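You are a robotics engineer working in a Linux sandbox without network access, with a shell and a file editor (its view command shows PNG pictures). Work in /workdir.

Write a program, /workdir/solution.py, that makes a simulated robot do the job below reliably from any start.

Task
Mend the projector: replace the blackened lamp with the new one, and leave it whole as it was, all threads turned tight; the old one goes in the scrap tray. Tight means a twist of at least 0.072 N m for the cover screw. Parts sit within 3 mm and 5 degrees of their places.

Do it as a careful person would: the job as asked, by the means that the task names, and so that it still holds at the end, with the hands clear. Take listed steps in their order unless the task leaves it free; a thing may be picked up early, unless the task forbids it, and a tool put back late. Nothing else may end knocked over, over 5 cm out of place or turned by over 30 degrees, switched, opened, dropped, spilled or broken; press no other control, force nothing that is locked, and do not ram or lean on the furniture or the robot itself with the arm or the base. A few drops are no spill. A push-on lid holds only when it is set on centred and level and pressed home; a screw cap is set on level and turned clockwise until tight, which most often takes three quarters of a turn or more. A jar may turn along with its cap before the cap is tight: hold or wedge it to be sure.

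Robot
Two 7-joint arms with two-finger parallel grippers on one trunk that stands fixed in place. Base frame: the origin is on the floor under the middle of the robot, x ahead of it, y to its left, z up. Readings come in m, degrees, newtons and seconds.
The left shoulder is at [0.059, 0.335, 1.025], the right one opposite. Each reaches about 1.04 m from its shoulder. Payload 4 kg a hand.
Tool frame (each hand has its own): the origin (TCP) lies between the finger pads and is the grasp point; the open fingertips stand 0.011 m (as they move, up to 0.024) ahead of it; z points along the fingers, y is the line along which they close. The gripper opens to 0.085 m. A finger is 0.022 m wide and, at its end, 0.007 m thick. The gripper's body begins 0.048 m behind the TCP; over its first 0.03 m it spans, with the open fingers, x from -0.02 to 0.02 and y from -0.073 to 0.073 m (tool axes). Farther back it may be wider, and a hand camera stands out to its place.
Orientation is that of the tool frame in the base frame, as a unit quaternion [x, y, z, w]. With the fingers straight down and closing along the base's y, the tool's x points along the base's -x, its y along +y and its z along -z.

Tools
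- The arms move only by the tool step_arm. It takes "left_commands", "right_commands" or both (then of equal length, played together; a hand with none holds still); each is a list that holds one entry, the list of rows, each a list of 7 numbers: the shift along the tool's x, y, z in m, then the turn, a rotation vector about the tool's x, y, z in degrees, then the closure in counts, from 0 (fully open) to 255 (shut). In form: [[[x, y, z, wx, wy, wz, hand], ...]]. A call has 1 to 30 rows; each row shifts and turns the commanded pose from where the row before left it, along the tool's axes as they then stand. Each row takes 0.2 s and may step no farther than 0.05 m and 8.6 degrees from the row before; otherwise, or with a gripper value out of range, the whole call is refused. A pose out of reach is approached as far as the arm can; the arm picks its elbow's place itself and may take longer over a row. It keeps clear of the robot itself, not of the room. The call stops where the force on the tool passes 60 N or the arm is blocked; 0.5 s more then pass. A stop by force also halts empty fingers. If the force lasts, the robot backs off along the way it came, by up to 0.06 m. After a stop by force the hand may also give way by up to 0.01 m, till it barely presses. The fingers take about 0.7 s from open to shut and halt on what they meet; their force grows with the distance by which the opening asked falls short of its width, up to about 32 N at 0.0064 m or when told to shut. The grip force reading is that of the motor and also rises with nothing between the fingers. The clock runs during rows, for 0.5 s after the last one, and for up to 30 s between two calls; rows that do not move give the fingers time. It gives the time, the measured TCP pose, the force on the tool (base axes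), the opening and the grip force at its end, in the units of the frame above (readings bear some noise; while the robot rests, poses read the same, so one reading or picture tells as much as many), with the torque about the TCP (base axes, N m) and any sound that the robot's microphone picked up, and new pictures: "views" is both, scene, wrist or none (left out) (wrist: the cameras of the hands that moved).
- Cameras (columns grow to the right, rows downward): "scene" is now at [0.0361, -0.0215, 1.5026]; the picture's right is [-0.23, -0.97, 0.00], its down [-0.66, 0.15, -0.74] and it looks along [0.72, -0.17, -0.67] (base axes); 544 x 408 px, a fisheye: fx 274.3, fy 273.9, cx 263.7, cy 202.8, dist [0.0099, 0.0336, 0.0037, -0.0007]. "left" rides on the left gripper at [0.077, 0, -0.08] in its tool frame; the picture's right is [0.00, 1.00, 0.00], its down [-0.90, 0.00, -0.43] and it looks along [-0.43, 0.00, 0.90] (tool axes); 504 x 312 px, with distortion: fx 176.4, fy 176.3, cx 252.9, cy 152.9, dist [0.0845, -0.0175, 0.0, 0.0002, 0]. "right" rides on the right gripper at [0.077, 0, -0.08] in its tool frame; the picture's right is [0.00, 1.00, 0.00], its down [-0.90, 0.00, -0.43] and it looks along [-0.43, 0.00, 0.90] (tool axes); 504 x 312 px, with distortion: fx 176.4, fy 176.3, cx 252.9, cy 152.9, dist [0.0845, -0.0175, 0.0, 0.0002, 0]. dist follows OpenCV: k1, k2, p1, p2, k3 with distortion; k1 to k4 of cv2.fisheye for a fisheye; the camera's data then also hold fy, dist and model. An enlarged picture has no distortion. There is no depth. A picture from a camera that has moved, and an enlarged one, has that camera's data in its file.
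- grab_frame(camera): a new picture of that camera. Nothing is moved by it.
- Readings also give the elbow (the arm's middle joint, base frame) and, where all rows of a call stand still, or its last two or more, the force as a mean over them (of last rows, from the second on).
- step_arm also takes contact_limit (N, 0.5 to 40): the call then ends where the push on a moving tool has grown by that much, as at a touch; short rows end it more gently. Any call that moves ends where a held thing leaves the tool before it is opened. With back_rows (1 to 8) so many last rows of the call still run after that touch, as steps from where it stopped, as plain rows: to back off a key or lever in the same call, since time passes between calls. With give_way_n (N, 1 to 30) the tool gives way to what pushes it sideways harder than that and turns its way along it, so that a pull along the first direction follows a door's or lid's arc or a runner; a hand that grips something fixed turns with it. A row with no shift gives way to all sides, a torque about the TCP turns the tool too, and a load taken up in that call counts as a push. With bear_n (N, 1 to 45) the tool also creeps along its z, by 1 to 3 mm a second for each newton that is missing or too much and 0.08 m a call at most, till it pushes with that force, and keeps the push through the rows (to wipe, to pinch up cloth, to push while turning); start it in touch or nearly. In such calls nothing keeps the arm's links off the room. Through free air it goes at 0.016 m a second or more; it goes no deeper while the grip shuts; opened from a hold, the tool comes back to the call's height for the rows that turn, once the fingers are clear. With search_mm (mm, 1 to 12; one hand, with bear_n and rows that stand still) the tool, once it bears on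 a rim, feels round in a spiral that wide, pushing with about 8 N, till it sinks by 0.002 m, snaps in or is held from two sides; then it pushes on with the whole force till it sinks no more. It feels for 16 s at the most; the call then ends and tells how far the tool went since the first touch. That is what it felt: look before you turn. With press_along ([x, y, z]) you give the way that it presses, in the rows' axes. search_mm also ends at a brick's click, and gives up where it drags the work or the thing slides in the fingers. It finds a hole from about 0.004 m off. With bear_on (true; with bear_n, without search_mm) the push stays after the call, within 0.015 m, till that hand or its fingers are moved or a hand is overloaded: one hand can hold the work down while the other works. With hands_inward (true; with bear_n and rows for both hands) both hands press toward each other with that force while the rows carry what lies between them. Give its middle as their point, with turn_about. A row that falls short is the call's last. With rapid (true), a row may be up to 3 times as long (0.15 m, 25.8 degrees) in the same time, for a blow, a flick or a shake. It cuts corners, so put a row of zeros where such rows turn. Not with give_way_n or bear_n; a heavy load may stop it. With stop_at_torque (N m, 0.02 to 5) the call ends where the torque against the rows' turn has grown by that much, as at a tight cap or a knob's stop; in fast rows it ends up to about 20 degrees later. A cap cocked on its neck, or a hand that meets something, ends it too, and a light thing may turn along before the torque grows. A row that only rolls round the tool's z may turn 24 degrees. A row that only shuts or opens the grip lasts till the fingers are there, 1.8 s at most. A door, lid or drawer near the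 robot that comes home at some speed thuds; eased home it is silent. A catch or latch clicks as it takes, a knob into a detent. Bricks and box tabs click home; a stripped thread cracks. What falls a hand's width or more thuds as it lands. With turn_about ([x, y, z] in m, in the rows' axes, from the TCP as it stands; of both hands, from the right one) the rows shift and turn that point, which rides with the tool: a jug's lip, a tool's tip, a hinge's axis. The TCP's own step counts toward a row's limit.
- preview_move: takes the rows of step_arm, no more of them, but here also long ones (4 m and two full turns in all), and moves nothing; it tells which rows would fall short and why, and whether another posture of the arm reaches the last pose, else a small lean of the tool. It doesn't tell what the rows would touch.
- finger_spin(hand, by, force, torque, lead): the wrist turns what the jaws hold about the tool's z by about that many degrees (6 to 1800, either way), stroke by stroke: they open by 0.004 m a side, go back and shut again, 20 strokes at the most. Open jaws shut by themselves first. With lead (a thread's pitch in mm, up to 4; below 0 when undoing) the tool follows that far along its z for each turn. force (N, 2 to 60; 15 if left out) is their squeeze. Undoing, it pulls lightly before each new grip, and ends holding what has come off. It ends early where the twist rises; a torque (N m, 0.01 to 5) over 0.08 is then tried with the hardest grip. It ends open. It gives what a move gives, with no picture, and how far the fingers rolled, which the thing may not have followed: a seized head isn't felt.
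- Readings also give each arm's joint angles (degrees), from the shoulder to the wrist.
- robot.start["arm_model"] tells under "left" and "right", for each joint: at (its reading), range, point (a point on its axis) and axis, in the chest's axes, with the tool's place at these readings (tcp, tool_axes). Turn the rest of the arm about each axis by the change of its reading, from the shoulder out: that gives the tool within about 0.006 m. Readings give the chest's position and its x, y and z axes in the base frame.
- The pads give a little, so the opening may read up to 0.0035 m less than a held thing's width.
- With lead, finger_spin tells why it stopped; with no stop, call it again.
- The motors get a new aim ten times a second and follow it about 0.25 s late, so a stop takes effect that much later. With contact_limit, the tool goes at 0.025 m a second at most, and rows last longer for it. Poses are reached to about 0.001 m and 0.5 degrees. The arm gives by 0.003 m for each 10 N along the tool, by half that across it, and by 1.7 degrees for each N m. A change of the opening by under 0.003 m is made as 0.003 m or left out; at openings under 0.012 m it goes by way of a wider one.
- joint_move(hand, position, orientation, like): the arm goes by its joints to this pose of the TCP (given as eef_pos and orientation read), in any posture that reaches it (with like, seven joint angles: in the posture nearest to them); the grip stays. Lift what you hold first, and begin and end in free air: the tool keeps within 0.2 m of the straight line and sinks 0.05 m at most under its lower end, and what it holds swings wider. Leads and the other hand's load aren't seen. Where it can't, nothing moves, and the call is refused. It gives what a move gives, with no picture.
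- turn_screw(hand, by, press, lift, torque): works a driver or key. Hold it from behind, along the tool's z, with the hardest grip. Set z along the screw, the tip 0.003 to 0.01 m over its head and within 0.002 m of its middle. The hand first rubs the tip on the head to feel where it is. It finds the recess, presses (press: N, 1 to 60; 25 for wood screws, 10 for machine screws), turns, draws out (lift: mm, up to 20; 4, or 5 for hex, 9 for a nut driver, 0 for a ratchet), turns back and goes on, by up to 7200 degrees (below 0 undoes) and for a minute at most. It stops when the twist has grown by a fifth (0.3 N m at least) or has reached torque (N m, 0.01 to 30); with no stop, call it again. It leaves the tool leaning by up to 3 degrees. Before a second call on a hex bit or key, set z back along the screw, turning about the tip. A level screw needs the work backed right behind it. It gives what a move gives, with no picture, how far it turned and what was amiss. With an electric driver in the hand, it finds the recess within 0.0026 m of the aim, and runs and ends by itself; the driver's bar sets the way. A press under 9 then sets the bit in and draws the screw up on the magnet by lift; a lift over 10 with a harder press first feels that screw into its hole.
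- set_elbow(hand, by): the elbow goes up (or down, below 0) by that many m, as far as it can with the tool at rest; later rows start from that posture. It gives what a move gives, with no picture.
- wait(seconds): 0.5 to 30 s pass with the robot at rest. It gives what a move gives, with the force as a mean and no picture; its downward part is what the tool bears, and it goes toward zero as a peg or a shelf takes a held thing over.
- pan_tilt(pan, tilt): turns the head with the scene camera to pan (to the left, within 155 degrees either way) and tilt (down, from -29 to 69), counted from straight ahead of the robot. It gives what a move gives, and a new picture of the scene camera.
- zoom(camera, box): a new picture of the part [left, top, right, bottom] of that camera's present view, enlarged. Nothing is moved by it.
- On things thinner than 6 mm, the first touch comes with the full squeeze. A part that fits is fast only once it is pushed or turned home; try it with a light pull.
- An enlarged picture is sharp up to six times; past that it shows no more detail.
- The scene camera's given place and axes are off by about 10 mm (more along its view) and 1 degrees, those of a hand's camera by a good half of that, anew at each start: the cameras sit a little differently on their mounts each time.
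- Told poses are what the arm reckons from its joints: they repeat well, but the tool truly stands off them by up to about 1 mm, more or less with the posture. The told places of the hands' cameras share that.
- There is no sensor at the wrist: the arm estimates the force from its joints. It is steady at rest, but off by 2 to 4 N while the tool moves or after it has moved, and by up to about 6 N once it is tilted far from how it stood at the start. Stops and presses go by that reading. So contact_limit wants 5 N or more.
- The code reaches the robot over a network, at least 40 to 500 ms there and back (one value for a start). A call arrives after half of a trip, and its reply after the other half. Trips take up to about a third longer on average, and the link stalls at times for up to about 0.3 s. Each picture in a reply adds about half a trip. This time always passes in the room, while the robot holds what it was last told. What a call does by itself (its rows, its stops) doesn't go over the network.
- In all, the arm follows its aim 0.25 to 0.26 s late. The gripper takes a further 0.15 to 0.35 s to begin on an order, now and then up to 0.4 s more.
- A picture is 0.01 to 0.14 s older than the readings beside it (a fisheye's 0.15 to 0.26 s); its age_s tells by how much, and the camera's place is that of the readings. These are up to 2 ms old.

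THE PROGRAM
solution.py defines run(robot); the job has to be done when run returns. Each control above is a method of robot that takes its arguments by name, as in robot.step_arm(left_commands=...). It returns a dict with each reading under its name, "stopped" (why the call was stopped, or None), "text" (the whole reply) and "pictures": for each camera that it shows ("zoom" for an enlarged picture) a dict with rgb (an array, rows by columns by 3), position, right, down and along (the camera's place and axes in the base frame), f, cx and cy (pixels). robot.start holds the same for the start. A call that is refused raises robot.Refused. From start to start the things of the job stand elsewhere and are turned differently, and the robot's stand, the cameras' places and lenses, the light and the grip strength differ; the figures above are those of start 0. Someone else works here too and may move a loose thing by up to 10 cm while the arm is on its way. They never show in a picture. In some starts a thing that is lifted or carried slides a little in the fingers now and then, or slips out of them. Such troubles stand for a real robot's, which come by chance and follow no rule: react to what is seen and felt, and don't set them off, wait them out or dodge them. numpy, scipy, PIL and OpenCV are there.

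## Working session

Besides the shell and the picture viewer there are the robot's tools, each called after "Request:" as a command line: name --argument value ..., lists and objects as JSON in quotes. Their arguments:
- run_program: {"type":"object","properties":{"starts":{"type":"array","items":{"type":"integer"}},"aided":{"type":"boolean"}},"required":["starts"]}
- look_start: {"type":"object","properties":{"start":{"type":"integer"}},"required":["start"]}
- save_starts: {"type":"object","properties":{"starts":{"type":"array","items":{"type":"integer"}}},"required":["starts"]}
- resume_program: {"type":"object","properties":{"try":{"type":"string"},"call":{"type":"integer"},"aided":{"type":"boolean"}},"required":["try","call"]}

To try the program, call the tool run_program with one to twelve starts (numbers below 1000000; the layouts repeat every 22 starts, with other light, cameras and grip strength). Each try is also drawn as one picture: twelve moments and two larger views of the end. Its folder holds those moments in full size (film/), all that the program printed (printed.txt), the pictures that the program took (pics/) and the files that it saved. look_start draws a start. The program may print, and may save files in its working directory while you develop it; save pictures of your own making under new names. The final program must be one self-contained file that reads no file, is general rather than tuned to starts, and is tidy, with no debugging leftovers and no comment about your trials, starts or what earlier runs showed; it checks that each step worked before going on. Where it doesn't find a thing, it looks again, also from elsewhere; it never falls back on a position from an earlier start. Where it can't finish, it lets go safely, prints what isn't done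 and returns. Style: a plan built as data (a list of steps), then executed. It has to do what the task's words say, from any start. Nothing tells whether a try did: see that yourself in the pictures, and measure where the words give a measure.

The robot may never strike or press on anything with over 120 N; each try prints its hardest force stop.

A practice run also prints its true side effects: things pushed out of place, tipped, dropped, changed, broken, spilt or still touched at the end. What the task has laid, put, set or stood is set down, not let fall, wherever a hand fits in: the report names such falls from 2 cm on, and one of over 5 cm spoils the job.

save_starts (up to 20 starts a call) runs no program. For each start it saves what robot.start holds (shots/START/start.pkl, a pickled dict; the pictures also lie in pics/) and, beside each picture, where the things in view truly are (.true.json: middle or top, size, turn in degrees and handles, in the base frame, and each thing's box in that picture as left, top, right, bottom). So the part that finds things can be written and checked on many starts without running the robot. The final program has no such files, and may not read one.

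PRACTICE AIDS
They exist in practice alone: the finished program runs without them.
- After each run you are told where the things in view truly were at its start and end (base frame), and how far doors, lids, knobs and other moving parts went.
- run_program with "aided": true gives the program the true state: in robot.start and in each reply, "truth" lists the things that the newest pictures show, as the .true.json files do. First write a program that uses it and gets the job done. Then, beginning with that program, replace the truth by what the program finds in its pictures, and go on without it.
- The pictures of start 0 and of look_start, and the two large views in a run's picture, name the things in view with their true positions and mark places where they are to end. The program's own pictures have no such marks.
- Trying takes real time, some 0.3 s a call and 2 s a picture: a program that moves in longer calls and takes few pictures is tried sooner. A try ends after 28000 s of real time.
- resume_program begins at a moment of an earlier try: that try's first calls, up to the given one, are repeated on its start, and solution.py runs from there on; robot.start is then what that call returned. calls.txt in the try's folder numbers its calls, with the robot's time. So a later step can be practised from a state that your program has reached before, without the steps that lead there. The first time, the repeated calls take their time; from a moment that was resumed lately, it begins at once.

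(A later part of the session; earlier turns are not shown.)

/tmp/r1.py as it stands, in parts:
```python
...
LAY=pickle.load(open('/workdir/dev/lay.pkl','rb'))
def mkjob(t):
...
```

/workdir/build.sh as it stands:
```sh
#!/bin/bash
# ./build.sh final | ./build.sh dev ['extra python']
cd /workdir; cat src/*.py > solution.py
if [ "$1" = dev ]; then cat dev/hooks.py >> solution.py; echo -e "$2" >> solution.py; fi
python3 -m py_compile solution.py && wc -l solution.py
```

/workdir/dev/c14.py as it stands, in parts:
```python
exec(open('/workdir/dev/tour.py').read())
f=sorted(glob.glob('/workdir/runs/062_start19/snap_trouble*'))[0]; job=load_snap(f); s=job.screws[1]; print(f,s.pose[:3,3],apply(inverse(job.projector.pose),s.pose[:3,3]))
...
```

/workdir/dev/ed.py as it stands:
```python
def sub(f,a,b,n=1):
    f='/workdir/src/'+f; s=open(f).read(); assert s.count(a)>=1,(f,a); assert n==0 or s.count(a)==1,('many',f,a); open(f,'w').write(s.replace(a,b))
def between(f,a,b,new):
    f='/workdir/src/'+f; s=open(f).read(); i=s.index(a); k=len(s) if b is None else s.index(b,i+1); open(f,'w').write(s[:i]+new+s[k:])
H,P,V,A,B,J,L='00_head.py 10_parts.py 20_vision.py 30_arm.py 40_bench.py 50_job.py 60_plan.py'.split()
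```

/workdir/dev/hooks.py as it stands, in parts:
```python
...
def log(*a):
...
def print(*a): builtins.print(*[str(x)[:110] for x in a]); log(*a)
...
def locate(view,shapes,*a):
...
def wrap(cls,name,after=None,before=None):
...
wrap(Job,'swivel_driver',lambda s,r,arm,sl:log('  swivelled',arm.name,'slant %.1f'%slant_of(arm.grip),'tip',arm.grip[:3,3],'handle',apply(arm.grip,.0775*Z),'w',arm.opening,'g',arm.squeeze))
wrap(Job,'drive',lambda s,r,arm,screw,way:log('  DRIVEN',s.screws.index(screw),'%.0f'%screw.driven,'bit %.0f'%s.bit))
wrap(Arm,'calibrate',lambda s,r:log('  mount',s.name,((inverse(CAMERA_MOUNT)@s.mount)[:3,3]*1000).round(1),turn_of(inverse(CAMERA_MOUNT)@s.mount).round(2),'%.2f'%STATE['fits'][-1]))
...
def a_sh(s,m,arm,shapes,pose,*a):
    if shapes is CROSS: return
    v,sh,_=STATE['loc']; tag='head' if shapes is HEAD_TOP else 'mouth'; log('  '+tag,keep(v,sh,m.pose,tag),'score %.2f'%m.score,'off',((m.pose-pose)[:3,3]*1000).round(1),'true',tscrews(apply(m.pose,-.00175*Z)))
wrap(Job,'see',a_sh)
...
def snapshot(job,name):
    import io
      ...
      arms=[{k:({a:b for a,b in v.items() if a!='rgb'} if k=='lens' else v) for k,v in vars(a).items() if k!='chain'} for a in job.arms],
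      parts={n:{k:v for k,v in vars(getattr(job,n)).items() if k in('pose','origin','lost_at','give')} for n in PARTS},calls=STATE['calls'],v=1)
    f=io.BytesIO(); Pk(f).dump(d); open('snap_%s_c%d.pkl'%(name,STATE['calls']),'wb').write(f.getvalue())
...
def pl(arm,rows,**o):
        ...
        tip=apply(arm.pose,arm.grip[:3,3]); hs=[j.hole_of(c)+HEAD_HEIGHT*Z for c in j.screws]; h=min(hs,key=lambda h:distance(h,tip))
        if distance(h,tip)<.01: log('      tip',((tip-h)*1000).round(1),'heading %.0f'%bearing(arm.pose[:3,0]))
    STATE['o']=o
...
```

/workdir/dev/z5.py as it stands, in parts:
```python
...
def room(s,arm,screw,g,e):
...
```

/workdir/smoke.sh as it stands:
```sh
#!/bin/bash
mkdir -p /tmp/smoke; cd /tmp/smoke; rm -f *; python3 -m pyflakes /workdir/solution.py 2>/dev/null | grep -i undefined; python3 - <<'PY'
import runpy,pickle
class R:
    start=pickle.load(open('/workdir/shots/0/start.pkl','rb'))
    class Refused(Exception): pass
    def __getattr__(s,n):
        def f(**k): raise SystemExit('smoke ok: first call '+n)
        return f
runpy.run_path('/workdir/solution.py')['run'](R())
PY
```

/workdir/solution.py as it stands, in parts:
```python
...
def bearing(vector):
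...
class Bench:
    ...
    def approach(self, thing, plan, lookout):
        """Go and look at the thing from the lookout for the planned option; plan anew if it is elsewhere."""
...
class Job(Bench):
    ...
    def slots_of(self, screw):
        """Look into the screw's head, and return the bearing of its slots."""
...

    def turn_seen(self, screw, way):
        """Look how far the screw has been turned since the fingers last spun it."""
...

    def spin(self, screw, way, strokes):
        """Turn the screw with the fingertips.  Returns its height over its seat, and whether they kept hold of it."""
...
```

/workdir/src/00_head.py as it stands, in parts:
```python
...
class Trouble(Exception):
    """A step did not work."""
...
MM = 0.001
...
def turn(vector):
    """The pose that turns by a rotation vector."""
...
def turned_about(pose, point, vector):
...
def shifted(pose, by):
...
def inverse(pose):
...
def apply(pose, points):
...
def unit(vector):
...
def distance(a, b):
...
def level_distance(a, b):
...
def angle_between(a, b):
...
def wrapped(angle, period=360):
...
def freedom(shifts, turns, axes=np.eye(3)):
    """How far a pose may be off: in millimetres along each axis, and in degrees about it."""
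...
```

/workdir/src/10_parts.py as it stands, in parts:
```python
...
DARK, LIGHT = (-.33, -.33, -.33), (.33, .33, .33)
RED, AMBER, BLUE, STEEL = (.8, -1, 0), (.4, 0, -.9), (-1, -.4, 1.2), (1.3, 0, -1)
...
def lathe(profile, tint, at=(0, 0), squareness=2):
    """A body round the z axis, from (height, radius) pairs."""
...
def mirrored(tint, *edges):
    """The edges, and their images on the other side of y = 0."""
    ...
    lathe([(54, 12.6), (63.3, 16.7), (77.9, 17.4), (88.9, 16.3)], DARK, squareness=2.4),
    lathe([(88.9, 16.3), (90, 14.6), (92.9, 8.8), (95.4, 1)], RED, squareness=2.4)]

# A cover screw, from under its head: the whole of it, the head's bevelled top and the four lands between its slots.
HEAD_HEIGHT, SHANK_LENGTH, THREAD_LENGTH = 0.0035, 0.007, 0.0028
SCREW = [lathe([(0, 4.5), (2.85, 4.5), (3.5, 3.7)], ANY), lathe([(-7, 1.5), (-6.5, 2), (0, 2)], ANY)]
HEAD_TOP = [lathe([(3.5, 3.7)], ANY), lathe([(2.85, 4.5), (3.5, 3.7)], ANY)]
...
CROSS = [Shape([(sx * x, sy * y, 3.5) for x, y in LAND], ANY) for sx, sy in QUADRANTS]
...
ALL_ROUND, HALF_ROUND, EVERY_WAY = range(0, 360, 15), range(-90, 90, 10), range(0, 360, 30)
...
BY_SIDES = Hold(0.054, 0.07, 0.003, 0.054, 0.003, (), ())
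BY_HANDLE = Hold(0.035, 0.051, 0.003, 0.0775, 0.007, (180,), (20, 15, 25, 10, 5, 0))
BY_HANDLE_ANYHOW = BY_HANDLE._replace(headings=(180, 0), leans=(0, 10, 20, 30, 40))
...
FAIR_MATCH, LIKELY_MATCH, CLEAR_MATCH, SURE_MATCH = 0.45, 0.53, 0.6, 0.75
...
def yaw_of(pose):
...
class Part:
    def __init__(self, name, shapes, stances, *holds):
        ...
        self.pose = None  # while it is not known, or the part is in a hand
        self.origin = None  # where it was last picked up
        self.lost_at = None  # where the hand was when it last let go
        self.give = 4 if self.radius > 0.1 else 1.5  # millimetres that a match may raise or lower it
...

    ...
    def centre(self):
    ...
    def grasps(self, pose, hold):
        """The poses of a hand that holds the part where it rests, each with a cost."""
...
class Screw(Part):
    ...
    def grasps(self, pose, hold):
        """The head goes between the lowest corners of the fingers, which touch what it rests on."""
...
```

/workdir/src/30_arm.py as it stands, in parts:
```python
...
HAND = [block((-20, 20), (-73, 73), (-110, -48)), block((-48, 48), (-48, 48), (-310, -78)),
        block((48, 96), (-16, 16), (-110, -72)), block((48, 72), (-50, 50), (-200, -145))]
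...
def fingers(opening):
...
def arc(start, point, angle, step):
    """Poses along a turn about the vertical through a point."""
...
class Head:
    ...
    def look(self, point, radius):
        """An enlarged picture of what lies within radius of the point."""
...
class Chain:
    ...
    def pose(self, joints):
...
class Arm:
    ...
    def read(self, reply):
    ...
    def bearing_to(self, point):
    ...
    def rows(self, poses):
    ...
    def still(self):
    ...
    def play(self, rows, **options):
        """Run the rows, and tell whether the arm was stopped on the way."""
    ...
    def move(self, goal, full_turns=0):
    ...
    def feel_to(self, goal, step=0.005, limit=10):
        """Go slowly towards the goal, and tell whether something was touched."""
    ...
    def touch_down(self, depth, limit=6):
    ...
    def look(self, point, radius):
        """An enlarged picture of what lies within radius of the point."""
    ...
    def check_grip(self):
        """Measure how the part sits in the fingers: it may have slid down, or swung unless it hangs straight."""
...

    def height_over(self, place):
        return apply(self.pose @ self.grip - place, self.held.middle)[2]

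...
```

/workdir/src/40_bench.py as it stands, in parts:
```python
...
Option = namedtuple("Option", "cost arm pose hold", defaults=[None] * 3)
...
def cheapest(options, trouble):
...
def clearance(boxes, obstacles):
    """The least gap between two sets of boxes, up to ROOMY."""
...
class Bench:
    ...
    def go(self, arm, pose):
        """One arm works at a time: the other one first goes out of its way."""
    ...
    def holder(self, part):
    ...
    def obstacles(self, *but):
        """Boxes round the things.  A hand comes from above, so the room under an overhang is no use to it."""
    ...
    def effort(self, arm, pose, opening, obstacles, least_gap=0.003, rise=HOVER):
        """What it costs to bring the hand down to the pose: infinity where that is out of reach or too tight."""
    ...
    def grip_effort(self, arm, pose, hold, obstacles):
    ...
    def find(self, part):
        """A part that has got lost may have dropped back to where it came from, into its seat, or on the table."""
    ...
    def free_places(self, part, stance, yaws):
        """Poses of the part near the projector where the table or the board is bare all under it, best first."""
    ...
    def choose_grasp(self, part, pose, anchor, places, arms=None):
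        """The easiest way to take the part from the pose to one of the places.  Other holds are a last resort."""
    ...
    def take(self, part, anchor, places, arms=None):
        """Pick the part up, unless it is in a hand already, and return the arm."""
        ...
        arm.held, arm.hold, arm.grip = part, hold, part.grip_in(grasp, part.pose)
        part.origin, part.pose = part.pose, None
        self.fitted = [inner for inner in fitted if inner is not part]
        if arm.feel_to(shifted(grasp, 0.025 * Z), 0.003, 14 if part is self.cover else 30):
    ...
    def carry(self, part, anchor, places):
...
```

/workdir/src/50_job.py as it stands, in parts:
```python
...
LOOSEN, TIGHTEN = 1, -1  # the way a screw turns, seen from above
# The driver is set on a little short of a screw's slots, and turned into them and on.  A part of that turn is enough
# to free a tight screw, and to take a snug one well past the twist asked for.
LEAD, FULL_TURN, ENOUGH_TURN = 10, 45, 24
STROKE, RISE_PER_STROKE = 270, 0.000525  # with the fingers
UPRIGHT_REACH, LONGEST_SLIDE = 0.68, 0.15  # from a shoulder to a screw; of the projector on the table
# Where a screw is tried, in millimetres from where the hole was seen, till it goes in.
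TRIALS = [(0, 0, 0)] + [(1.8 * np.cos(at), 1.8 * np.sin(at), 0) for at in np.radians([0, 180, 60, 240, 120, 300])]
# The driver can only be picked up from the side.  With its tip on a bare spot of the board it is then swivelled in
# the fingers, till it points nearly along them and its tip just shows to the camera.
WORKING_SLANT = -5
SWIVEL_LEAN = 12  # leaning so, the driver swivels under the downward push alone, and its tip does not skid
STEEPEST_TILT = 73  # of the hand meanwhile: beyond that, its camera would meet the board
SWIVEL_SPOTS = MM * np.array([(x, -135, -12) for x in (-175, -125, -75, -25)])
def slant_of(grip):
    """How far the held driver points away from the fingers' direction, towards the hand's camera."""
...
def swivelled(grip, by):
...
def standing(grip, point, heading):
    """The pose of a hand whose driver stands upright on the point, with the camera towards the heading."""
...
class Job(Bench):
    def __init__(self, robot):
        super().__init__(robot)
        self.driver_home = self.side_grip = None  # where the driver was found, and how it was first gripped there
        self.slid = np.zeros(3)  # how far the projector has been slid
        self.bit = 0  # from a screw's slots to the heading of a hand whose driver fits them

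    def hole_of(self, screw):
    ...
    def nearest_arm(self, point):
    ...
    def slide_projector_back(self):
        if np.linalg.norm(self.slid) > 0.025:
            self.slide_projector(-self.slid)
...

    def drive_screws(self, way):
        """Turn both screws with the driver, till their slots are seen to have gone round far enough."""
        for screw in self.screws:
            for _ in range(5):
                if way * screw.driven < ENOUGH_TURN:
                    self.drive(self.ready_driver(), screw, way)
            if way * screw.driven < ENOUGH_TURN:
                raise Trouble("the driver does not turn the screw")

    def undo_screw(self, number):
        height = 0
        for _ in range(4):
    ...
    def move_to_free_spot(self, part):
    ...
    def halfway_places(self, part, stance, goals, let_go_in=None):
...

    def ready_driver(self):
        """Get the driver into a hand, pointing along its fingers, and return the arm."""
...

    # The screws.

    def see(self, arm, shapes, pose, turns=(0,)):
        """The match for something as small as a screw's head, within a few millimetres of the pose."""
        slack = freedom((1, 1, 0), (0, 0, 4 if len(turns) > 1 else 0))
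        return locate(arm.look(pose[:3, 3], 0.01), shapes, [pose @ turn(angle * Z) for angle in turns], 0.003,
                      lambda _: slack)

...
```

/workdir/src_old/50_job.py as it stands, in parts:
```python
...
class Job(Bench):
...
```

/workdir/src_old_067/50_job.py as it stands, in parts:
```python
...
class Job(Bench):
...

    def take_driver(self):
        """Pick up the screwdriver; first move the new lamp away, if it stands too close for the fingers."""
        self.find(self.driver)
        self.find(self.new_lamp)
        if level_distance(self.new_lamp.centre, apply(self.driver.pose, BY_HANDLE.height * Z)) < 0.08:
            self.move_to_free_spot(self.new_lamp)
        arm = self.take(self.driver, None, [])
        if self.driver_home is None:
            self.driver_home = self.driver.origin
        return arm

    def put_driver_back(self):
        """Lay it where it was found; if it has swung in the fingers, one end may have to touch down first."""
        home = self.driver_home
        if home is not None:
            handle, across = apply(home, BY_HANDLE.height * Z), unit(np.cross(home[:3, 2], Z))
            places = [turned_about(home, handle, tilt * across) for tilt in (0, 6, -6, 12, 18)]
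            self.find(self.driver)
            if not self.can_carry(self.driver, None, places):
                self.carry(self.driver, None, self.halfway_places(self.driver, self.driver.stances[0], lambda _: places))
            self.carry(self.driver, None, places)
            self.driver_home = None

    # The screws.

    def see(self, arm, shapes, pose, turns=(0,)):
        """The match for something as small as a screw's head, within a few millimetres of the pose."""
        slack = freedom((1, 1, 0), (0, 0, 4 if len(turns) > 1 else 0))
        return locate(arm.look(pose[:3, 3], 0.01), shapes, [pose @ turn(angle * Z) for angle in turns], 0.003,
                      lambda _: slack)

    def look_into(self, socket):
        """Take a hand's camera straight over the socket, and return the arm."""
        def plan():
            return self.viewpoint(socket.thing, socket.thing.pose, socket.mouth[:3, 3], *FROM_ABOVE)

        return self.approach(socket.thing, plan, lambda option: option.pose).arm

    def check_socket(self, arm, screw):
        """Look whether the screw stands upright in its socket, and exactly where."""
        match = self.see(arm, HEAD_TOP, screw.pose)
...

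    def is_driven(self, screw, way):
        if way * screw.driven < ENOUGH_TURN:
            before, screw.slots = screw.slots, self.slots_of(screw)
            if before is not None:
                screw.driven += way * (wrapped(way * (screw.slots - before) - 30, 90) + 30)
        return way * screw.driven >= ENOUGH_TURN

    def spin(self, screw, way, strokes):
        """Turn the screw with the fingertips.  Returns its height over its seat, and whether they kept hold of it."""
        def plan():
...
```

```bash
cd /workdir; cat > /tmp/r5.py <<'EOF'
__name__='x'; exec(open('/tmp/r1.py').read())
for n,t in sorted(LAY.items()):
    job=mkjob(t); job.new_lamp.pose=None; a=job.nearest_arm(job.pegs.centre)
    gaps=[]
    gr=list(job.driver.grasps(job.driver.pose,BY_HANDLE._replace(leans=(5,10,15,20,25))))
    for c,h in gr:
        boxes=apply(h,[s.box for s in HAND+fingers(.051)]); gaps.append('%4.0f/%s'%(1000*clearance(boxes,job.obstacles(job.driver)),'%.1f'%job.grip_effort(a,h,BY_HANDLE,job.obstacles(job.driver))))
    print(n,a.name,'%.3f'%max(level_distance(job.hole_of(s),a.shoulder) for s in job.screws),*gaps,job.projector.pose[:2,3].round(2),job.driver.centre[:2].round(2))
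EOF
./build.sh dev >/dev/null; python3 /tmp/r5.py
```

```text
0 right 0.676   20/0.0   20/0.0   20/0.0   15/0.7    3/inf [ 0.65 -0.  ] [ 0.67 -0.19]
1 left 0.534   20/0.0   20/0.0   20/0.0   20/0.0   20/0.0 [0.56 0.39] [0.76 0.32]
2 right 0.699   20/0.0   20/0.1   20/0.4   20/0.8   12/2.5 [0.61 0.09] [ 0.66 -0.11]
3 right 0.677   20/0.9   20/1.4   20/inf   20/inf   20/inf [ 0.63 -0.01] [ 0.73 -0.2 ]
4 right 0.671   20/0.5   20/0.7   20/1.0   20/1.3    7/inf [ 0.64 -0.01] [ 0.72 -0.2 ]
5 right 0.669   20/0.3   11/1.9    4/3.3    3/inf    1/inf [ 0.64 -0.02] [ 0.7  -0.19]
6 right 0.766   20/0.3   20/0.7   20/1.1   11/inf   -1/inf [0.67 0.08] [ 0.68 -0.11]
7 right 0.675   20/0.0   20/0.0   18/0.4    6/2.3   -6/inf [ 0.64 -0.01] [ 0.68 -0.19]
8 right 0.629   20/0.0   20/0.0   20/0.0   20/0.1    7/2.0 [0.59 0.  ] [ 0.65 -0.18]
9 right 0.689   20/0.3   20/0.7   20/1.3   20/inf   16/inf [0.58 0.08] [ 0.67 -0.1 ]
10 left 0.544   20/0.0   20/0.0   20/0.0   20/0.0    8/1.9 [0.56 0.39] [0.76 0.32]
11 right 0.723   20/0.1   20/0.3   10/2.2   -1/inf  -13/inf [0.67 0.03] [ 0.68 -0.14]
12 right 0.639   20/0.0   20/0.0   20/0.0   20/0.0   10/1.5 [ 0.6  -0.02] [ 0.68 -0.21]
13 right 0.780   20/0.1   20/0.4   11/2.2   -1/inf   -7/inf [0.71 0.08] [ 0.66 -0.09]
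14 right 0.660   20/0.7   20/1.0   20/1.5   14/inf   14/inf [ 0.64 -0.03] [ 0.73 -0.21]
15 right 0.625   20/0.0   20/0.0   20/0.1   20/0.2   20/0.4 [0.56 0.01] [ 0.67 -0.16]
16 left 0.587   20/0.1   20/0.0   14/0.9    3/inf   -9/inf [0.6  0.41] [0.77 0.33]
17 right 0.686   20/0.0   20/0.0   19/0.2    7/2.1   -5/inf [ 0.65 -0.02] [ 0.68 -0.2 ]
18 right 0.690   20/0.1   20/0.3   20/0.6   20/1.1   17/2.1 [0.6  0.09] [ 0.67 -0.11]
19 right 0.624   20/0.0   20/0.0   20/0.1   20/0.2   16/1.0 [ 0.58 -0.03] [ 0.67 -0.2 ]
20 right 0.693   20/0.0   20/0.0   20/0.0   20/0.0    8/1.8 [ 0.7  -0.12] [ 0.67 -0.32]
21 right 0.775   20/0.1   20/0.4    9/2.5   -2/inf  -14/inf [0.7  0.08] [ 0.66 -0.09]
```

```bash
cd /workdir; cat > /tmp/e2.py <<'EOF'
import sys; sys.path.insert(0,'/workdir/dev')
from ed import *
sub(P,'''    lathe([(88.9, 16.3), (90, 14.6), (92.9, 8.8), (95.4, 1)], RED, squareness=2.4)]
''','''    lathe([(88.9, 16.3), (90, 14.6), (92.9, 8.8), (95.4, 1)], RED, squareness=2.4)]
# Its bit, as it shows from behind the handle: two shoulders, and the end of the bright shaft.
BIT = mirrored(DARK, [(0, 3.05, 3.6), (0, 3.05, 11)], [(0, 1.5, 0.4), (0, 2.9, 2.6)]) + mirrored(
    LIGHT, [(-2.5, 1.2, 15.4), (-1.4, 2.4, 15.4)], [(-2.8, 0, 15.4), (-2.6, 1.1, 15.4)])
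''')
sub(P,'(180,), (20, 15, 25, 10, 5, 0))','(180,), (15, 20, 10, 25))')
sub(P,'''        self.origin = None  # where it was last picked up
''','''        self.home = self.origin = None  # where it was first picked up, and where last
''')
sub(B,'''        part.origin, part.pose = part.pose, None
        self.fitted = [inner''','''        part.home, part.origin, part.pose = part.pose if part.home is None else part.home, part.pose, None
        self.fitted = [inner''')
between(J,'# The driver is set on a little short','STROKE, RISE','''# The driver is set on a little short of a screw's slots, and turned into them and on.  A part of that turn is enough
# to free a tight screw, and to take a snug one well past the twist asked for.
LEAD, FULL_TURN, ENOUGH_TURN = 15, 45, 24
IN_THE_RECESS = 0.0027  # the driver's tip is then less than this over the cover
''')
sub(J,'UPRIGHT_REACH, LONGEST_SLIDE = 0.68, 0.15','UPRIGHT_REACH, LONGEST_SLIDE = 0.665, 0.15')
sub(J,'''# Where a screw is tried, in millimetres from where the hole was seen, till it goes in.''','''# Where a screw or the driver's tip is tried, in millimetres from where its hole was seen, till it goes in.''')
sub(J,'''# the fingers, till it points nearly along them and its tip just shows to the camera.
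WORKING_SLANT = -5
''','''# the fingers, till it points nearly along them and its bit still shows to the camera.
RESTING_SLANT, WORKING_SLANT, WORKING_SLANTS = 70, -4, (-12.5, -2)
''')
sub(J,'''        self.driver_home = self.side_grip = None  # where the driver was found, and how it was first gripped there
''','')
sub(J,'''        self.bit = 0  # from a screw's slots to the heading of a hand whose driver fits them
''','')
sub(J,'if np.linalg.norm(self.slid) > 0.025:','if np.linalg.norm(self.slid) > 0.035:')
between(J,'    def ready_driver(self','    # The screws.','''    def take_driver(self):
        """Pick it up with the arm that works the screws; first move it, or the new lamp, if that grip has no room."""
        def is_handy(pose):
            return self.choose_grasp(driver, pose, None, [pose], [arm]).hold is BY_HANDLE

        driver, arm = self.driver, self.nearest_arm(self.pegs.centre)
        if arm.held is not driver or arm.hold is not BY_HANDLE:
            self.find(driver)
            if not self.holder(driver):
                self.find(self.new_lamp)
                handle = apply(driver.pose, BY_HANDLE.height * Z)
                if self.holder(self.new_lamp) or level_distance(self.new_lamp.centre, handle) < 0.08:
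                    self.move_to_free_spot(self.new_lamp)
            if self.holder(driver) or not is_handy(driver.pose):
                self.carry(driver, None, list(filter(is_handy, self.free_places(driver, driver.stances[0], EVERY_WAY))))
            self.take(driver, None, [], [arm])
        if arm.hold is not BY_HANDLE:
            raise Trouble("the screwdriver lies awkwardly")
        return arm

    def ready_driver(self):
        """Get the driver into a hand, pointing along its fingers, and return the arm."""
        arm = self.take_driver()
        for _ in range(4):
            arm.check_grip()
            if WORKING_SLANTS[0] < slant_of(arm.grip) < WORKING_SLANTS[1]:
                return arm
            self.swivel_driver(arm, WORKING_SLANT)
        raise Trouble("the screwdriver does not swivel in the fingers")

    def swivel_driver(self, arm, slant):
        """Press the driver's tip on the board, and swing the hand about the handle till it has that slant."""
        def hands(spot, heading, veer, count):
            for share in np.linspace(0, 1, count):
                grip = swivelled(arm.grip, share * by)
                hand = standing(grip, spot, heading + share * veer)
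                lean = min(-np.sign(by) * SWIVEL_LEAN, STEEPEST_TILT - slant_of(grip))
                yield turned_about(hand, spot, -lean * hand[:3, 1])

        def option(way):
            efforts = (self.effort(arm, hand, arm.hold.width, obstacles, rise=0.02) for hand in hands(*way, 3))
            return Option(sum(efforts) + abs(way[2]) / 40, arm, way)

        by, obstacles = slant - slant_of(arm.grip), self.obstacles()
        ways = product(apply(self.pegs.pose, SWIVEL_SPOTS), ALL_ROUND, (0, 40, -40, 80, -80))
        way = cheapest(map(option, ways), "no room to swivel the screwdriver").pose
        course = list(hands(*way, 5 * int(abs(by) / 15) + 6))
        self.go(arm, shifted(course[0], 0.02 * Z))
        force = arm.lift + 0.6 * arm.squeeze
        if not arm.touch_down(0.045):
            raise Trouble("the screwdriver's tip does not meet the board")
        arm.play(arm.still() * 4, **arm.pressing(force - arm.lift))
        for first in range(0, len(course) - 1, 5):
            sunk = (arm.pose - course[first])[2, 3] * Z
            arm.play(arm.rows(shifted(hand, sunk) for hand in course[first + 1:first + 6]),
                     **arm.pressing(force - arm.lift))
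        arm.grip = swivelled(arm.grip, by)
        arm.move(shifted(arm.pose, 0.03 * Z))

    def driver_is_back(self):
        driver = self.driver
        self.find(driver)
        return driver.home is None or (
            not self.holder(driver) and distance(driver.centre, apply(driver.home, driver.middle)) < 0.025
            and angle_between(driver.pose[:3, 2], driver.home[:3, 2]) < 18)

    def put_driver_back(self):
        """Lay it where it was found; if it has swung in the fingers, one end may have to touch down first."""
        driver, home = self.driver, self.driver.home
        for _ in range(5):
            if self.driver_is_back():
                return
            arm, handle = self.holder(driver), apply(home, BY_HANDLE.height * Z)
            places = [turned_about(home, handle, tilt * unit(np.cross(home[:3, 2], Z))) for tilt in (0, 6, -6, 12, 18)]
            if arm:
                arm.check_grip()
            if self.can_carry(driver, None, places):
                self.carry(driver, None, places)
            elif arm and arm.hold is BY_HANDLE and slant_of(arm.grip) < RESTING_SLANT - 8:
                self.swivel_driver(arm, RESTING_SLANT)
            else:
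                self.carry(driver, None, self.halfway_places(driver, driver.stances[0], lambda _: places))
        raise Trouble("the screwdriver does not get back to its place")

    def find_tip(self, arm, screw, heading):
        """Rest the tip on the cover beside the screw to feel its height, and look exactly where it is."""
        spot = apply(self.projector.pose, screw.hole.offset[:3, 3] * [1, 0.1, 1])
        arm.move(standing(arm.grip, spot + 0.008 * Z, heading))
        if not arm.touch_down(0.02, 5):
            raise Trouble("the screwdriver's tip does not meet the cover")
        pose = arm.pose @ arm.grip
        pose[2, 3] = spot[2]
        match = self.see(arm, BIT, pose, reach=0.005)
        arm.grip = inverse(arm.pose) @ (match.pose if match.score > FAIR_MATCH else pose)
        arm.move(shifted(arm.pose, 0.01 * Z))

    def find_recess(self, arm, mouth):
        """Lower the tip on the screw over that mouth, till it sinks in.  Returns the options that keep it pressed."""
        for trial in TRIALS[:1] + TRIALS:
            for height in (0.011, 0.008, 0.006):
                arm.move(arm.bringing(mouth + MM * np.array(trial) + height * Z))
            pressing = arm.pressing(10)
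            arm.feel_to(arm.bringing(mouth + MM * np.array(trial) - 0.002 * Z), MM, 5)
            arm.play(arm.still() * 3, **pressing)
            if (arm.pose @ arm.grip)[2, 3] - mouth[2] < IN_THE_RECESS:
                return pressing
            arm.move(shifted(arm.pose, 0.01 * Z))
        raise Trouble("the screwdriver's tip does not find the recess")

    def drive(self, arm, screw, way):
        """Set the upright driver into the screw, and turn it."""
        angle, mouth = way * (LEAD + FULL_TURN) - screw.driven, screw.hole.mouth @ turn(screw.slots * Z)
        easiest = arm.bearing_to(mouth[:3, 3]) - angle / 2
        heading = easiest + wrapped(yaw_of(mouth) - way * LEAD - easiest, 90)
        self.go(arm, standing(arm.grip, mouth[:3, 3] + 0.025 * Z, heading))
        arm.check_grip()
        match = self.see(arm, CROSS, mouth)
        self.find_tip(arm, screw, heading)
        pressing = self.find_recess(arm, (match.pose if match.score > FAIR_MATCH else mouth)[:3, 3])
        tip = apply(arm.pose, arm.grip[:3, 3])
        arm.play(arm.rows(arc(arm.pose, tip, angle, 2.5)), **pressing)
        arm.play(arm.rows(arc(arm.pose, tip, -way * 5, 2.5)))
        arm.feel_to(shifted(arm.pose, 0.012 * Z), 0.002, 30)
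        arm.move(shifted(arm.pose, 0.02 * Z))

''')
between(J,'    def drive_screws(self','    def undo_screw(self','''    def drive_screws(self, way):
        """Turn both screws with the driver, till their slots are seen to have gone round far enough."""
        for screw in self.screws:
            rounds = 0
            while way * self.turn_seen(screw, way) < ENOUGH_TURN:
                if rounds == 4:
                    raise Trouble("the driver does not turn the screw")
                self.drive(self.ready_driver(), screw, way)
                rounds += 1

''')
sub(J,'''    def see(self, arm, shapes, pose, turns=(0,)):
        """The match for something as small as a screw's head, within a few millimetres of the pose."""
        slack = freedom((1, 1, 0), (0, 0, 4 if len(turns) > 1 else 0))
        return locate(arm.look(pose[:3, 3], 0.01), shapes, [pose @ turn(angle * Z) for angle in turns], 0.003,
''','''    def see(self, arm, shapes, pose, turns=(0,), reach=0.003):
        """The match for something as small as a screw's head, within reach of the pose."""
        slack = freedom((1, 1, 0), (0, 0, 4 if len(turns) > 1 else 0))
        return locate(arm.look(pose[:3, 3], 0.01), shapes, [pose @ turn(angle * Z) for angle in turns], reach,
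''')
sub(A,'''    def height_over(self, place):''','''    def bringing(self, point):
        """The hand, shifted so that the origin of the held part is at the point."""
        return shifted(self.pose, point - apply(self.pose, self.grip[:3, 3]))

    def height_over(self, place):''')
s=open('/workdir/dev/hooks.py').read()
s=s.replace('''wrap(Job,'drive',lambda s,r,arm,screw,way:log('  DRIVEN',s.screws.index(screw),'%.0f'%screw.driven,'bit %.0f'%s.bit))''','''wrap(Job,'turn_seen',lambda s,r,screw,way:log('  DRIVEN',s.screws.index(screw),'%.0f'%screw.driven))
wrap(Job,'ready_driver',lambda s,arm:log('  ready slant %.1f'%slant_of(arm.grip)))''')
s=s.replace('''    if shapes is CROSS: return
    v,sh,_=STATE['loc']; tag='head' if shapes is HEAD_TOP else 'mouth';''','''    if shapes is CROSS and a: return
    v,sh,_=STATE['loc']; tag='head' if shapes is HEAD_TOP else 'bit' if shapes is BIT else 'cross' if shapes is CROSS else 'mouth';''')
s=s.replace("if k in('pose','origin','lost_at','give')","if k in('pose','origin','lost_at','give','home')")
s=s.replace("if distance(h,tip)<.01: log","if distance(h,tip)<.006: log")
open('/workdir/dev/hooks.py','w').write(s)
EOF
python3 /tmp/e2.py; grep -n "driver_home\|side_grip\|self.bit" src/*.py; sed -n '/def drive_screws/,/def undo/p' src/50_job.py
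```

```text
    def drive_screws(self, way):
        """Turn both screws with the driver, till their slots are seen to have gone round far enough."""
        for screw in self.screws:
            rounds = 0
            while way * self.turn_seen(screw, way) < ENOUGH_TURN:
                if rounds == 4:
                    raise Trouble("the driver does not turn the screw")
                self.drive(self.ready_driver(), screw, way)
                rounds += 1

    def undo_screw(self, number):
```

```bash
cd /workdir; cat > /tmp/e3.py <<'EOF'
import sys; sys.path.insert(0,'/workdir/dev')
from ed import *
between(J,'    def drive_screws(self','    def undo_screw(self','''    def drive_screws(self, way):
        """Turn both screws with the driver, till their slots are seen to have gone round far enough."""
        for screw in [screw for screw in self.screws if not self.is_driven(screw, way)]:
            for _ in range(4):
                self.drive(self.ready_driver(), screw, way)
                if self.is_driven(screw, way):
                    break
            else:
                raise Trouble("the driver does not turn the screw")

''')
between(J,'    def turn_seen(self','    def spin(self','''    def is_driven(self, screw, way):
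        """Look how far the screw has been turned since the fingers last spun it, and tell whether that is enough."""
        if way * screw.driven < ENOUGH_TURN:
            before, screw.slots = screw.slots, self.slots_of(screw)
            if before is not None:
                screw.driven += way * (wrapped(way * (screw.slots - before) - 30, 90) + 30)
        return way * screw.driven >= ENOUGH_TURN

''')
between(J,'    def drive(self','        tip = apply(arm.pose, arm.grip','''    def drive(self, arm, screw, way):
        """Set the upright driver into the screw, and turn it."""
        def plan():
            easiest = arm.bearing_to(self.hole_of(screw)) - angle / 2
            heading = easiest + wrapped(yaw_of(self.projector.pose) + screw.slots - way * LEAD - easiest, 90)
            return Option(0, arm, standing(arm.grip, self.hole_of(screw) + 0.025 * Z, heading))

        angle = way * (LEAD + FULL_TURN) - screw.driven
        hand = self.approach(self.projector, plan, lambda option: option.pose).pose
        arm.check_grip()
        match = self.see(arm, CROSS, screw.hole.mouth @ turn(screw.slots * Z))
        self.find_tip(arm, screw, bearing(hand[:3, 0]))
        pressing = self.find_recess(arm, match.pose[:3, 3] if match.score > FAIR_MATCH else self.hole_of(screw))
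''')
s=open('/workdir/dev/hooks.py').read()
s=s.replace("wrap(Job,'turn_seen'","wrap(Job,'is_driven'")
open('/workdir/dev/hooks.py','w').write(s)
EOF
python3 /tmp/e3.py; cat > dev/drv.py <<'EOF'

KEEP=lambda i:i<6 or i>17
_pb=Job.put_driver_back
def put_driver_back(s):
    _pb(s)
    for c in s.screws:
        if c.driven>0: c.driven=0; c.slots=None
Job.put_driver_back=put_driver_back
EOF
./build.sh dev; cat dev/drv.py >> solution.py; ./smoke.sh
```

```text
2311 solution.py
smoke ok: first call step_arm
```

Request:
run_program --starts '[3,10,2,20]' --aided true

```text
start 3: the program ran to its end; ended at 620 s after 407 calls; force stops 0; side effects: none; picture: runs/070_start3/film.png
truly, at the start (base frame, m): projector middle [0.655, 0.04, 0.81], turned -117.0 degrees; lamp middle [0.842, -0.182, 0.776], turned -92.0 degrees; lamp cover middle [0.628, -0.013, 0.843], turned -117.0 degrees; scrap tray top [0.715, 0.288, 0.744], turned -92.0 degrees
truly, at the end (base frame, m): projector middle [0.649, 0.033, 0.81], turned -118.0 degrees; lamp middle [0.84, -0.185, 0.776], turned -91.0 degrees; lamp cover middle [0.621, -0.019, 0.843], turned -118.0 degrees; scrap tray top [0.715, 0.288, 0.744], turned -92.0 degrees; scrap tray middle [0.715, 0.288, 0.752], turned -92.0 degrees; projector board middle [0.722, -0.265, 0.75], turned -92.0 degrees; stubby screwdriver middle [0.731, -0.201, 0.765], turned -94.0 degrees
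The projector is mended.

start 10: the program ran to its end; ended at 692 s after 424 calls; force stops 0; side effects: none; picture: runs/070_start10/film.png
truly, at the start (base frame, m): projector middle [0.523, 0.428, 0.81], turned -45.0 degrees; lamp middle [0.841, 0.478, 0.752], turned 145.0 degrees; lamp cover middle [0.565, 0.386, 0.843], turned -45.0 degrees; cover screw middle [0.601, 0.371, 0.882], turned -45.0 degrees; cover screw middle [0.529, 0.401, 0.882], turned -45.0 degrees; scrap tray top [0.48, 0.657, 0.744], turned -41.0 degrees; scrap tray middle [0.48, 0.657, 0.752], turned -41.0 degrees
truly, at the end (base frame, m): projector middle [0.523, 0.428, 0.81], turned -45.0 degrees; lamp middle [0.492, 0.883, 0.768], turned 153.0 degrees; lamp cover middle [0.565, 0.386, 0.843], turned -45.0 degrees; scrap tray top [0.48, 0.657, 0.744], turned -41.0 degrees; scrap tray middle [0.48, 0.657, 0.752], turned -41.0 degrees; stubby screwdriver middle [0.761, 0.325, 0.764], turned -37.0 degrees
The projector is mended.

start 2: the program ran to its end; ended at 635 s after 395 calls; force stops 0; side effects: none; picture: runs/070_start2/film.png
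truly, at the start (base frame, m): projector middle [0.596, 0.149, 0.81], turned -76.0 degrees; lamp middle [0.843, -0.049, 0.752], turned -90.0 degrees; lamp cover middle [0.611, 0.091, 0.843], turned -76.0 degrees; cover screw middle [0.587, 0.123, 0.882], turned -76.0 degrees; scrap tray top [0.671, 0.38, 0.744], turned -122.0 degrees; scrap tray middle [0.671, 0.38, 0.752], turned -122.0 degrees
truly, at the end (base frame, m): projector middle [0.583, 0.128, 0.81], turned -77.0 degrees; lamp middle [0.574, -0.254, 0.776], turned -99.0 degrees; lamp cover middle [0.597, 0.07, 0.843], turned -77.0 degrees; cover screw middle [0.574, 0.102, 0.882], turned -83.0 degrees; scrap tray top [0.671, 0.38, 0.744], turned -122.0 degrees; scrap tray middle [0.671, 0.38, 0.752], turned -122.0 degrees; projector board middle [0.653, -0.169, 0.75], turned -89.0 degrees
The projector is mended.

start 20: the program ran to its end; ended at 954 s after 540 calls; force stops 0; side effects: none; picture: runs/070_start20/film.png
truly, at the start (base frame, m): projector middle [0.693, -0.06, 0.81], turned -78.0 degrees; lamp middle [0.837, -0.314, 0.753], turned -97.0 degrees; lamp cover middle [0.705, -0.118, 0.843], turned -78.0 degrees; cover screw middle [0.683, -0.086, 0.882], turned -78.0 degrees; scrap tray top [0.676, 0.17, 0.744], turned -100.0 degrees; stubby screwdriver middle [0.672, -0.315, 0.764], turned -95.0 degrees; projector board middle [0.661, -0.374, 0.75], turned -95.0 degrees; scrap tray middle [0.676, 0.17, 0.752], turned -100.0 degrees
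truly, at the end (base frame, m): projector middle [0.674, -0.062, 0.81], turned -80.0 degrees; lamp middle [0.554, 0.1, 0.768], turned -82.0 degrees; lamp cover middle [0.685, -0.12, 0.843], turned -80.0 degrees; cover screw middle [0.706, -0.153, 0.882], turned -81.0 degrees; scrap tray top [0.676, 0.17, 0.744], turned -100.0 degrees; projector board middle [0.663, -0.374, 0.75], turned -96.0 degrees; stubby screwdriver middle [0.675, -0.313, 0.764], turned -97.0 degrees; scrap tray middle [0.676, 0.17, 0.752], turned -100.0 degrees
The projector is mended.
```

```bash
cd /workdir; for s in 3 10 2 20; do echo "== $s"; grep -hE "TROUBLE|DRIVEN|ready slant|swivelled|  bit |  cross |taken screwdriver|END" runs/070_start$s/log.txt | sed -E 's/ +/ /g; s/ true \[.*//; s/ tip \[.*handle/ h/; s/ j \[.*//' | cut -c1-130; done
```

```text
== 3
 126 c94 DRIVEN 0 0
 131 c99 DRIVEN 1 0
 152 c111 TROUBLE the screwdriver slipped out of the fingers ['drive_screws', 'ready_driver', 'take_driver', 'take', 'move', 'pl',
 162 c119 DRIVEN 0 -0
 167 c124 DRIVEN 1 -0
 194 c143 taken screwdriver w 0.0355 g 44.9
 218 c156 swivelled right slant -4.0 h [-0.0025 0.0003 0.0126] w 0.0337 g 44.8
 218 c157 ready slant -10.4
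 224 c163 cross v039 score 0.34 off [0.6 0.4 0. ]
 231 c166 bit v040 score 0.83 off [ 1.7 -2.4 0. ]
 252 c181 DRIVEN 0 36
 252 c182 ready slant -10.9
 260 c188 cross v046 score 0.06 off [ 0.5 -0. 0. ]
 266 c191 bit v047 score 0.90 off [3.1 1. 0. ]
 288 c206 DRIVEN 1 34
 293 c208 TROUBLE the screwdriver slipped out of the fingers ['put_driver_back', 'put_driver_back', 'swivel_driver', 'go', 'travel
 327 c228 taken screwdriver w 0.0355 g 44.1
 346 c240 TROUBLE the screwdriver does not rest on the table ['put_driver_back', 'put_driver_back', 'carry', 'put']
 351 c243 taken screwdriver w 0.0355 g 44.3
 369 c256 TROUBLE the screwdriver does not rest on the table ['put_driver_back', 'put_driver_back', 'carry', 'put']
 374 c259 taken screwdriver w 0.0355 g 45.2
 405 c279 DRIVEN 0 0
 410 c284 DRIVEN 1 0
 431 c298 taken screwdriver w 0.0355 g 45.0
 456 c312 swivelled right slant -4.0 h [-0.0032 0.0003 0.0114] w 0.0337 g 44.9
 456 c313 ready slant -12.0
 466 c319 cross v074 score 0.32 off [0.4 0.2 0. ]
 474 c322 bit v075 score 0.91 off [2.3 0.3 0. ]
 494 c337 DRIVEN 0 -40
 515 c346 swivelled right slant -4.0 h [0.0006 0.0001 0.0121] w 0.0337 g 44.3
 515 c347 ready slant -11.4
 521 c353 cross v082 score 0.28 off [-1.4 0.5 0. ]
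 529 c356 bit v083 score 0.97 off [1.4 0.3 0. ]
 550 c371 DRIVEN 1 -40
 579 c385 swivelled right slant 70.0 h [ 0.0007 -0. 0.0098] w 0.034 g 44.6
 579 c386 taken screwdriver w 0.034 g 44.6
 620 c407 END real 708
== 10
 290 c169 DRIVEN 0 0
 295 c174 DRIVEN 1 0
 318 c188 taken screwdriver w 0.0357 g 32.0
 343 c201 swivelled left slant -4.0 h [-0.0026 -0.0001 0.0115] w 0.0336 g 31.9
 343 c202 ready slant -9.7
 351 c209 cross v047 score 0.50 off [-0.5 0.3 0. ]
 357 c212 bit v048 score 0.96 off [ 1.4 -1.4 0. ]
 379 c227 DRIVEN 0 36
 379 c228 ready slant -10.6
 386 c234 cross v054 score 0.58 off [ 0.5 -0.5 0. ]
 392 c237 bit v055 score 0.87 off [-2.2 4.1 0. ]
 415 c252 DRIVEN 1 36
 442 c266 swivelled left slant 70.0 h [-0.0017 0.0001 0.0127] w 0.0336 g 31.6
 442 c267 taken screwdriver w 0.0336 g 31.6
 477 c290 DRIVEN 0 0
 482 c295 DRIVEN 1 0
 504 c309 taken screwdriver w 0.0357 g 31.5
 528 c322 swivelled left slant -4.0 h [-0.0074 -0.0002 0.0121] w 0.034 g 31.5
 548 c331 swivelled left slant -4.0 h [-0.0009 0. 0.0161] w 0.034 g 31.5
 548 c332 ready slant -6.8
 567 c346 cross v075 score 0.19 off [-1.1 0.3 0. ]
 573 c349 bit v076 score 0.95 off [1.5 0.6 0. ]
 595 c364 DRIVEN 0 -39
 595 c365 ready slant -7.0
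 601 c371 cross v082 score 0.50 off [ 0.4 -0.4 0. ]
 607 c374 bit v083 score 0.98 off [1. 0.3 0. ]
 628 c389 DRIVEN 1 -40
 655 c403 swivelled left slant 70.0 h [0.0035 0.0001 0.0132] w 0.0336 g 32.0
 655 c404 taken screwdriver w 0.0336 g 32.0
 692 c424 END real 750
== 2
 263 c167 DRIVEN 0 0
 268 c172 DRIVEN 1 0
 292 c185 taken screwdriver w 0.0356 g 29.4
 318 c199 swivelled right slant -4.0 h [-0.0038 -0.0002 0.0119] w 0.0336 g 24.7
 318 c200 ready slant -9.9
 325 c206 cross v041 score 0.31 off [0. 0.5 0. ]
 334 c209 bit v042 score 0.88 off [ 2.9 -0.4 0. ]
 353 c222 DRIVEN 0 39
 353 c223 ready slant -9.7
 360 c229 cross v048 score 0.23 off [-0.3 0.1 0. ]
 368 c232 bit v049 score 0.97 off [ 1.8 -0.4 0. ]
 387 c245 DRIVEN 1 36
 414 c258 swivelled right slant 70.0 h [-0.0013 -0.0001 0.012 ] w 0.0336 g 24.6
 414 c259 taken screwdriver w 0.0336 g 24.6
 449 c282 DRIVEN 0 0
 454 c287 DRIVEN 1 0
 476 c301 taken screwdriver w 0.0356 g 30.2
 502 c315 swivelled right slant -4.0 h [-0.0053 -0.0002 0.0103] w 0.034 g 30.0
 502 c316 ready slant -9.7
 510 c322 cross v066 score 0.23 off [-0.2 0.3 0. ]
 517 c325 bit v067 score 0.95 off [1.1 2. 0. ]
 539 c340 DRIVEN 0 -40
 539 c341 ready slant -9.4
 547 c347 cross v073 score 0.19 off [1.7 1.6 0. ]
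 554 c350 bit v074 score 0.97 off [1.2 1. 0. ]
 574 c363 DRIVEN 1 -39
 601 c376 swivelled right slant 70.0 h [-0. -0.0001 0.0125] w 0.0336 g 29.8
 601 c377 taken screwdriver w 0.0336 g 29.8
 616 c385 TROUBLE the screwdriver slipped out of the fingers ['put_driver_back', 'put_driver_back', 'carry', 'put', 'feel_to', 'pl
 635 c395 END real 715
== 20
 314 c169 DRIVEN 0 0
 320 c174 DRIVEN 1 0
 349 c188 taken screwdriver w 0.036 g 26.5
 379 c201 swivelled right slant -4.0 h [-0.0023 -0.0002 0.0128] w 0.034 g 26.4
 379 c202 ready slant -10.2
 388 c208 cross v041 score 0.30 off [0.1 0.4 0. ]
 395 c211 bit v042 score 0.23 off [-0.8 5.7 0. ]
 440 c240 DRIVEN 0 0
 440 c241 ready slant -10.1
 448 c247 cross v048 score 0.44 off [0.2 0.4 0. ]
 455 c250 bit v049 score 0.31 off [0. 0.5 0. ]
 498 c278 DRIVEN 0 1
 498 c279 ready slant -10.0
 506 c285 cross v055 score 0.26 off [0.2 0.5 0. ]
 514 c288 bit v056 score 0.08 off [-1. -0.3 0. ]
 559 c317 DRIVEN 0 0
 559 c318 ready slant -9.6
 567 c324 cross v062 score 0.36 off [1. 0.5 0. ]
 574 c327 bit v063 score 0.30 off [-0.4 -0.3 0. ]
 629 c362 DRIVEN 0 39
 629 c363 ready slant -9.9
 637 c369 cross v069 score 0.20 off [0. 0.3 0. ]
 646 c372 bit v070 score 0.18 off [-1.3 1.7 0. ]
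 671 c387 DRIVEN 1 36
 700 c400 swivelled right slant 70.0 h [ 0.0021 -0.0001 0.0085] w 0.0337 g 26.6
 700 c401 taken screwdriver w 0.0337 g 26.6
 740 c424 DRIVEN 0 0
 746 c429 DRIVEN 1 0
 772 c443 taken screwdriver w 0.0355 g 26.7
 798 c456 swivelled right slant -4.0 h [-0.0029 -0.0003 0.0123] w 0.0337 g 27.0
 798 c457 ready slant -8.8
 809 c463 cross v087 score 0.29 off [0.1 0.3 0. ]
 816 c466 bit v088 score 0.86 off [0.3 0.7 0. ]
 841 c481 DRIVEN 0 -41
 841 c482 ready slant -9.0
 849 c488 cross v094 score 0.36 off [ 0.2 -0.6 0. ]
 857 c491 bit v095 score 0.68 off [0.9 1.5 0. ]
 882 c506 DRIVEN 1 -40
 910 c518 swivelled right slant 70.0 h [-0.0002 0. 0.0109] w 0.0337 g 27.0
 910 c519 taken screwdriver w 0.0337 g 27.0
 953 c540 END real 1046
```

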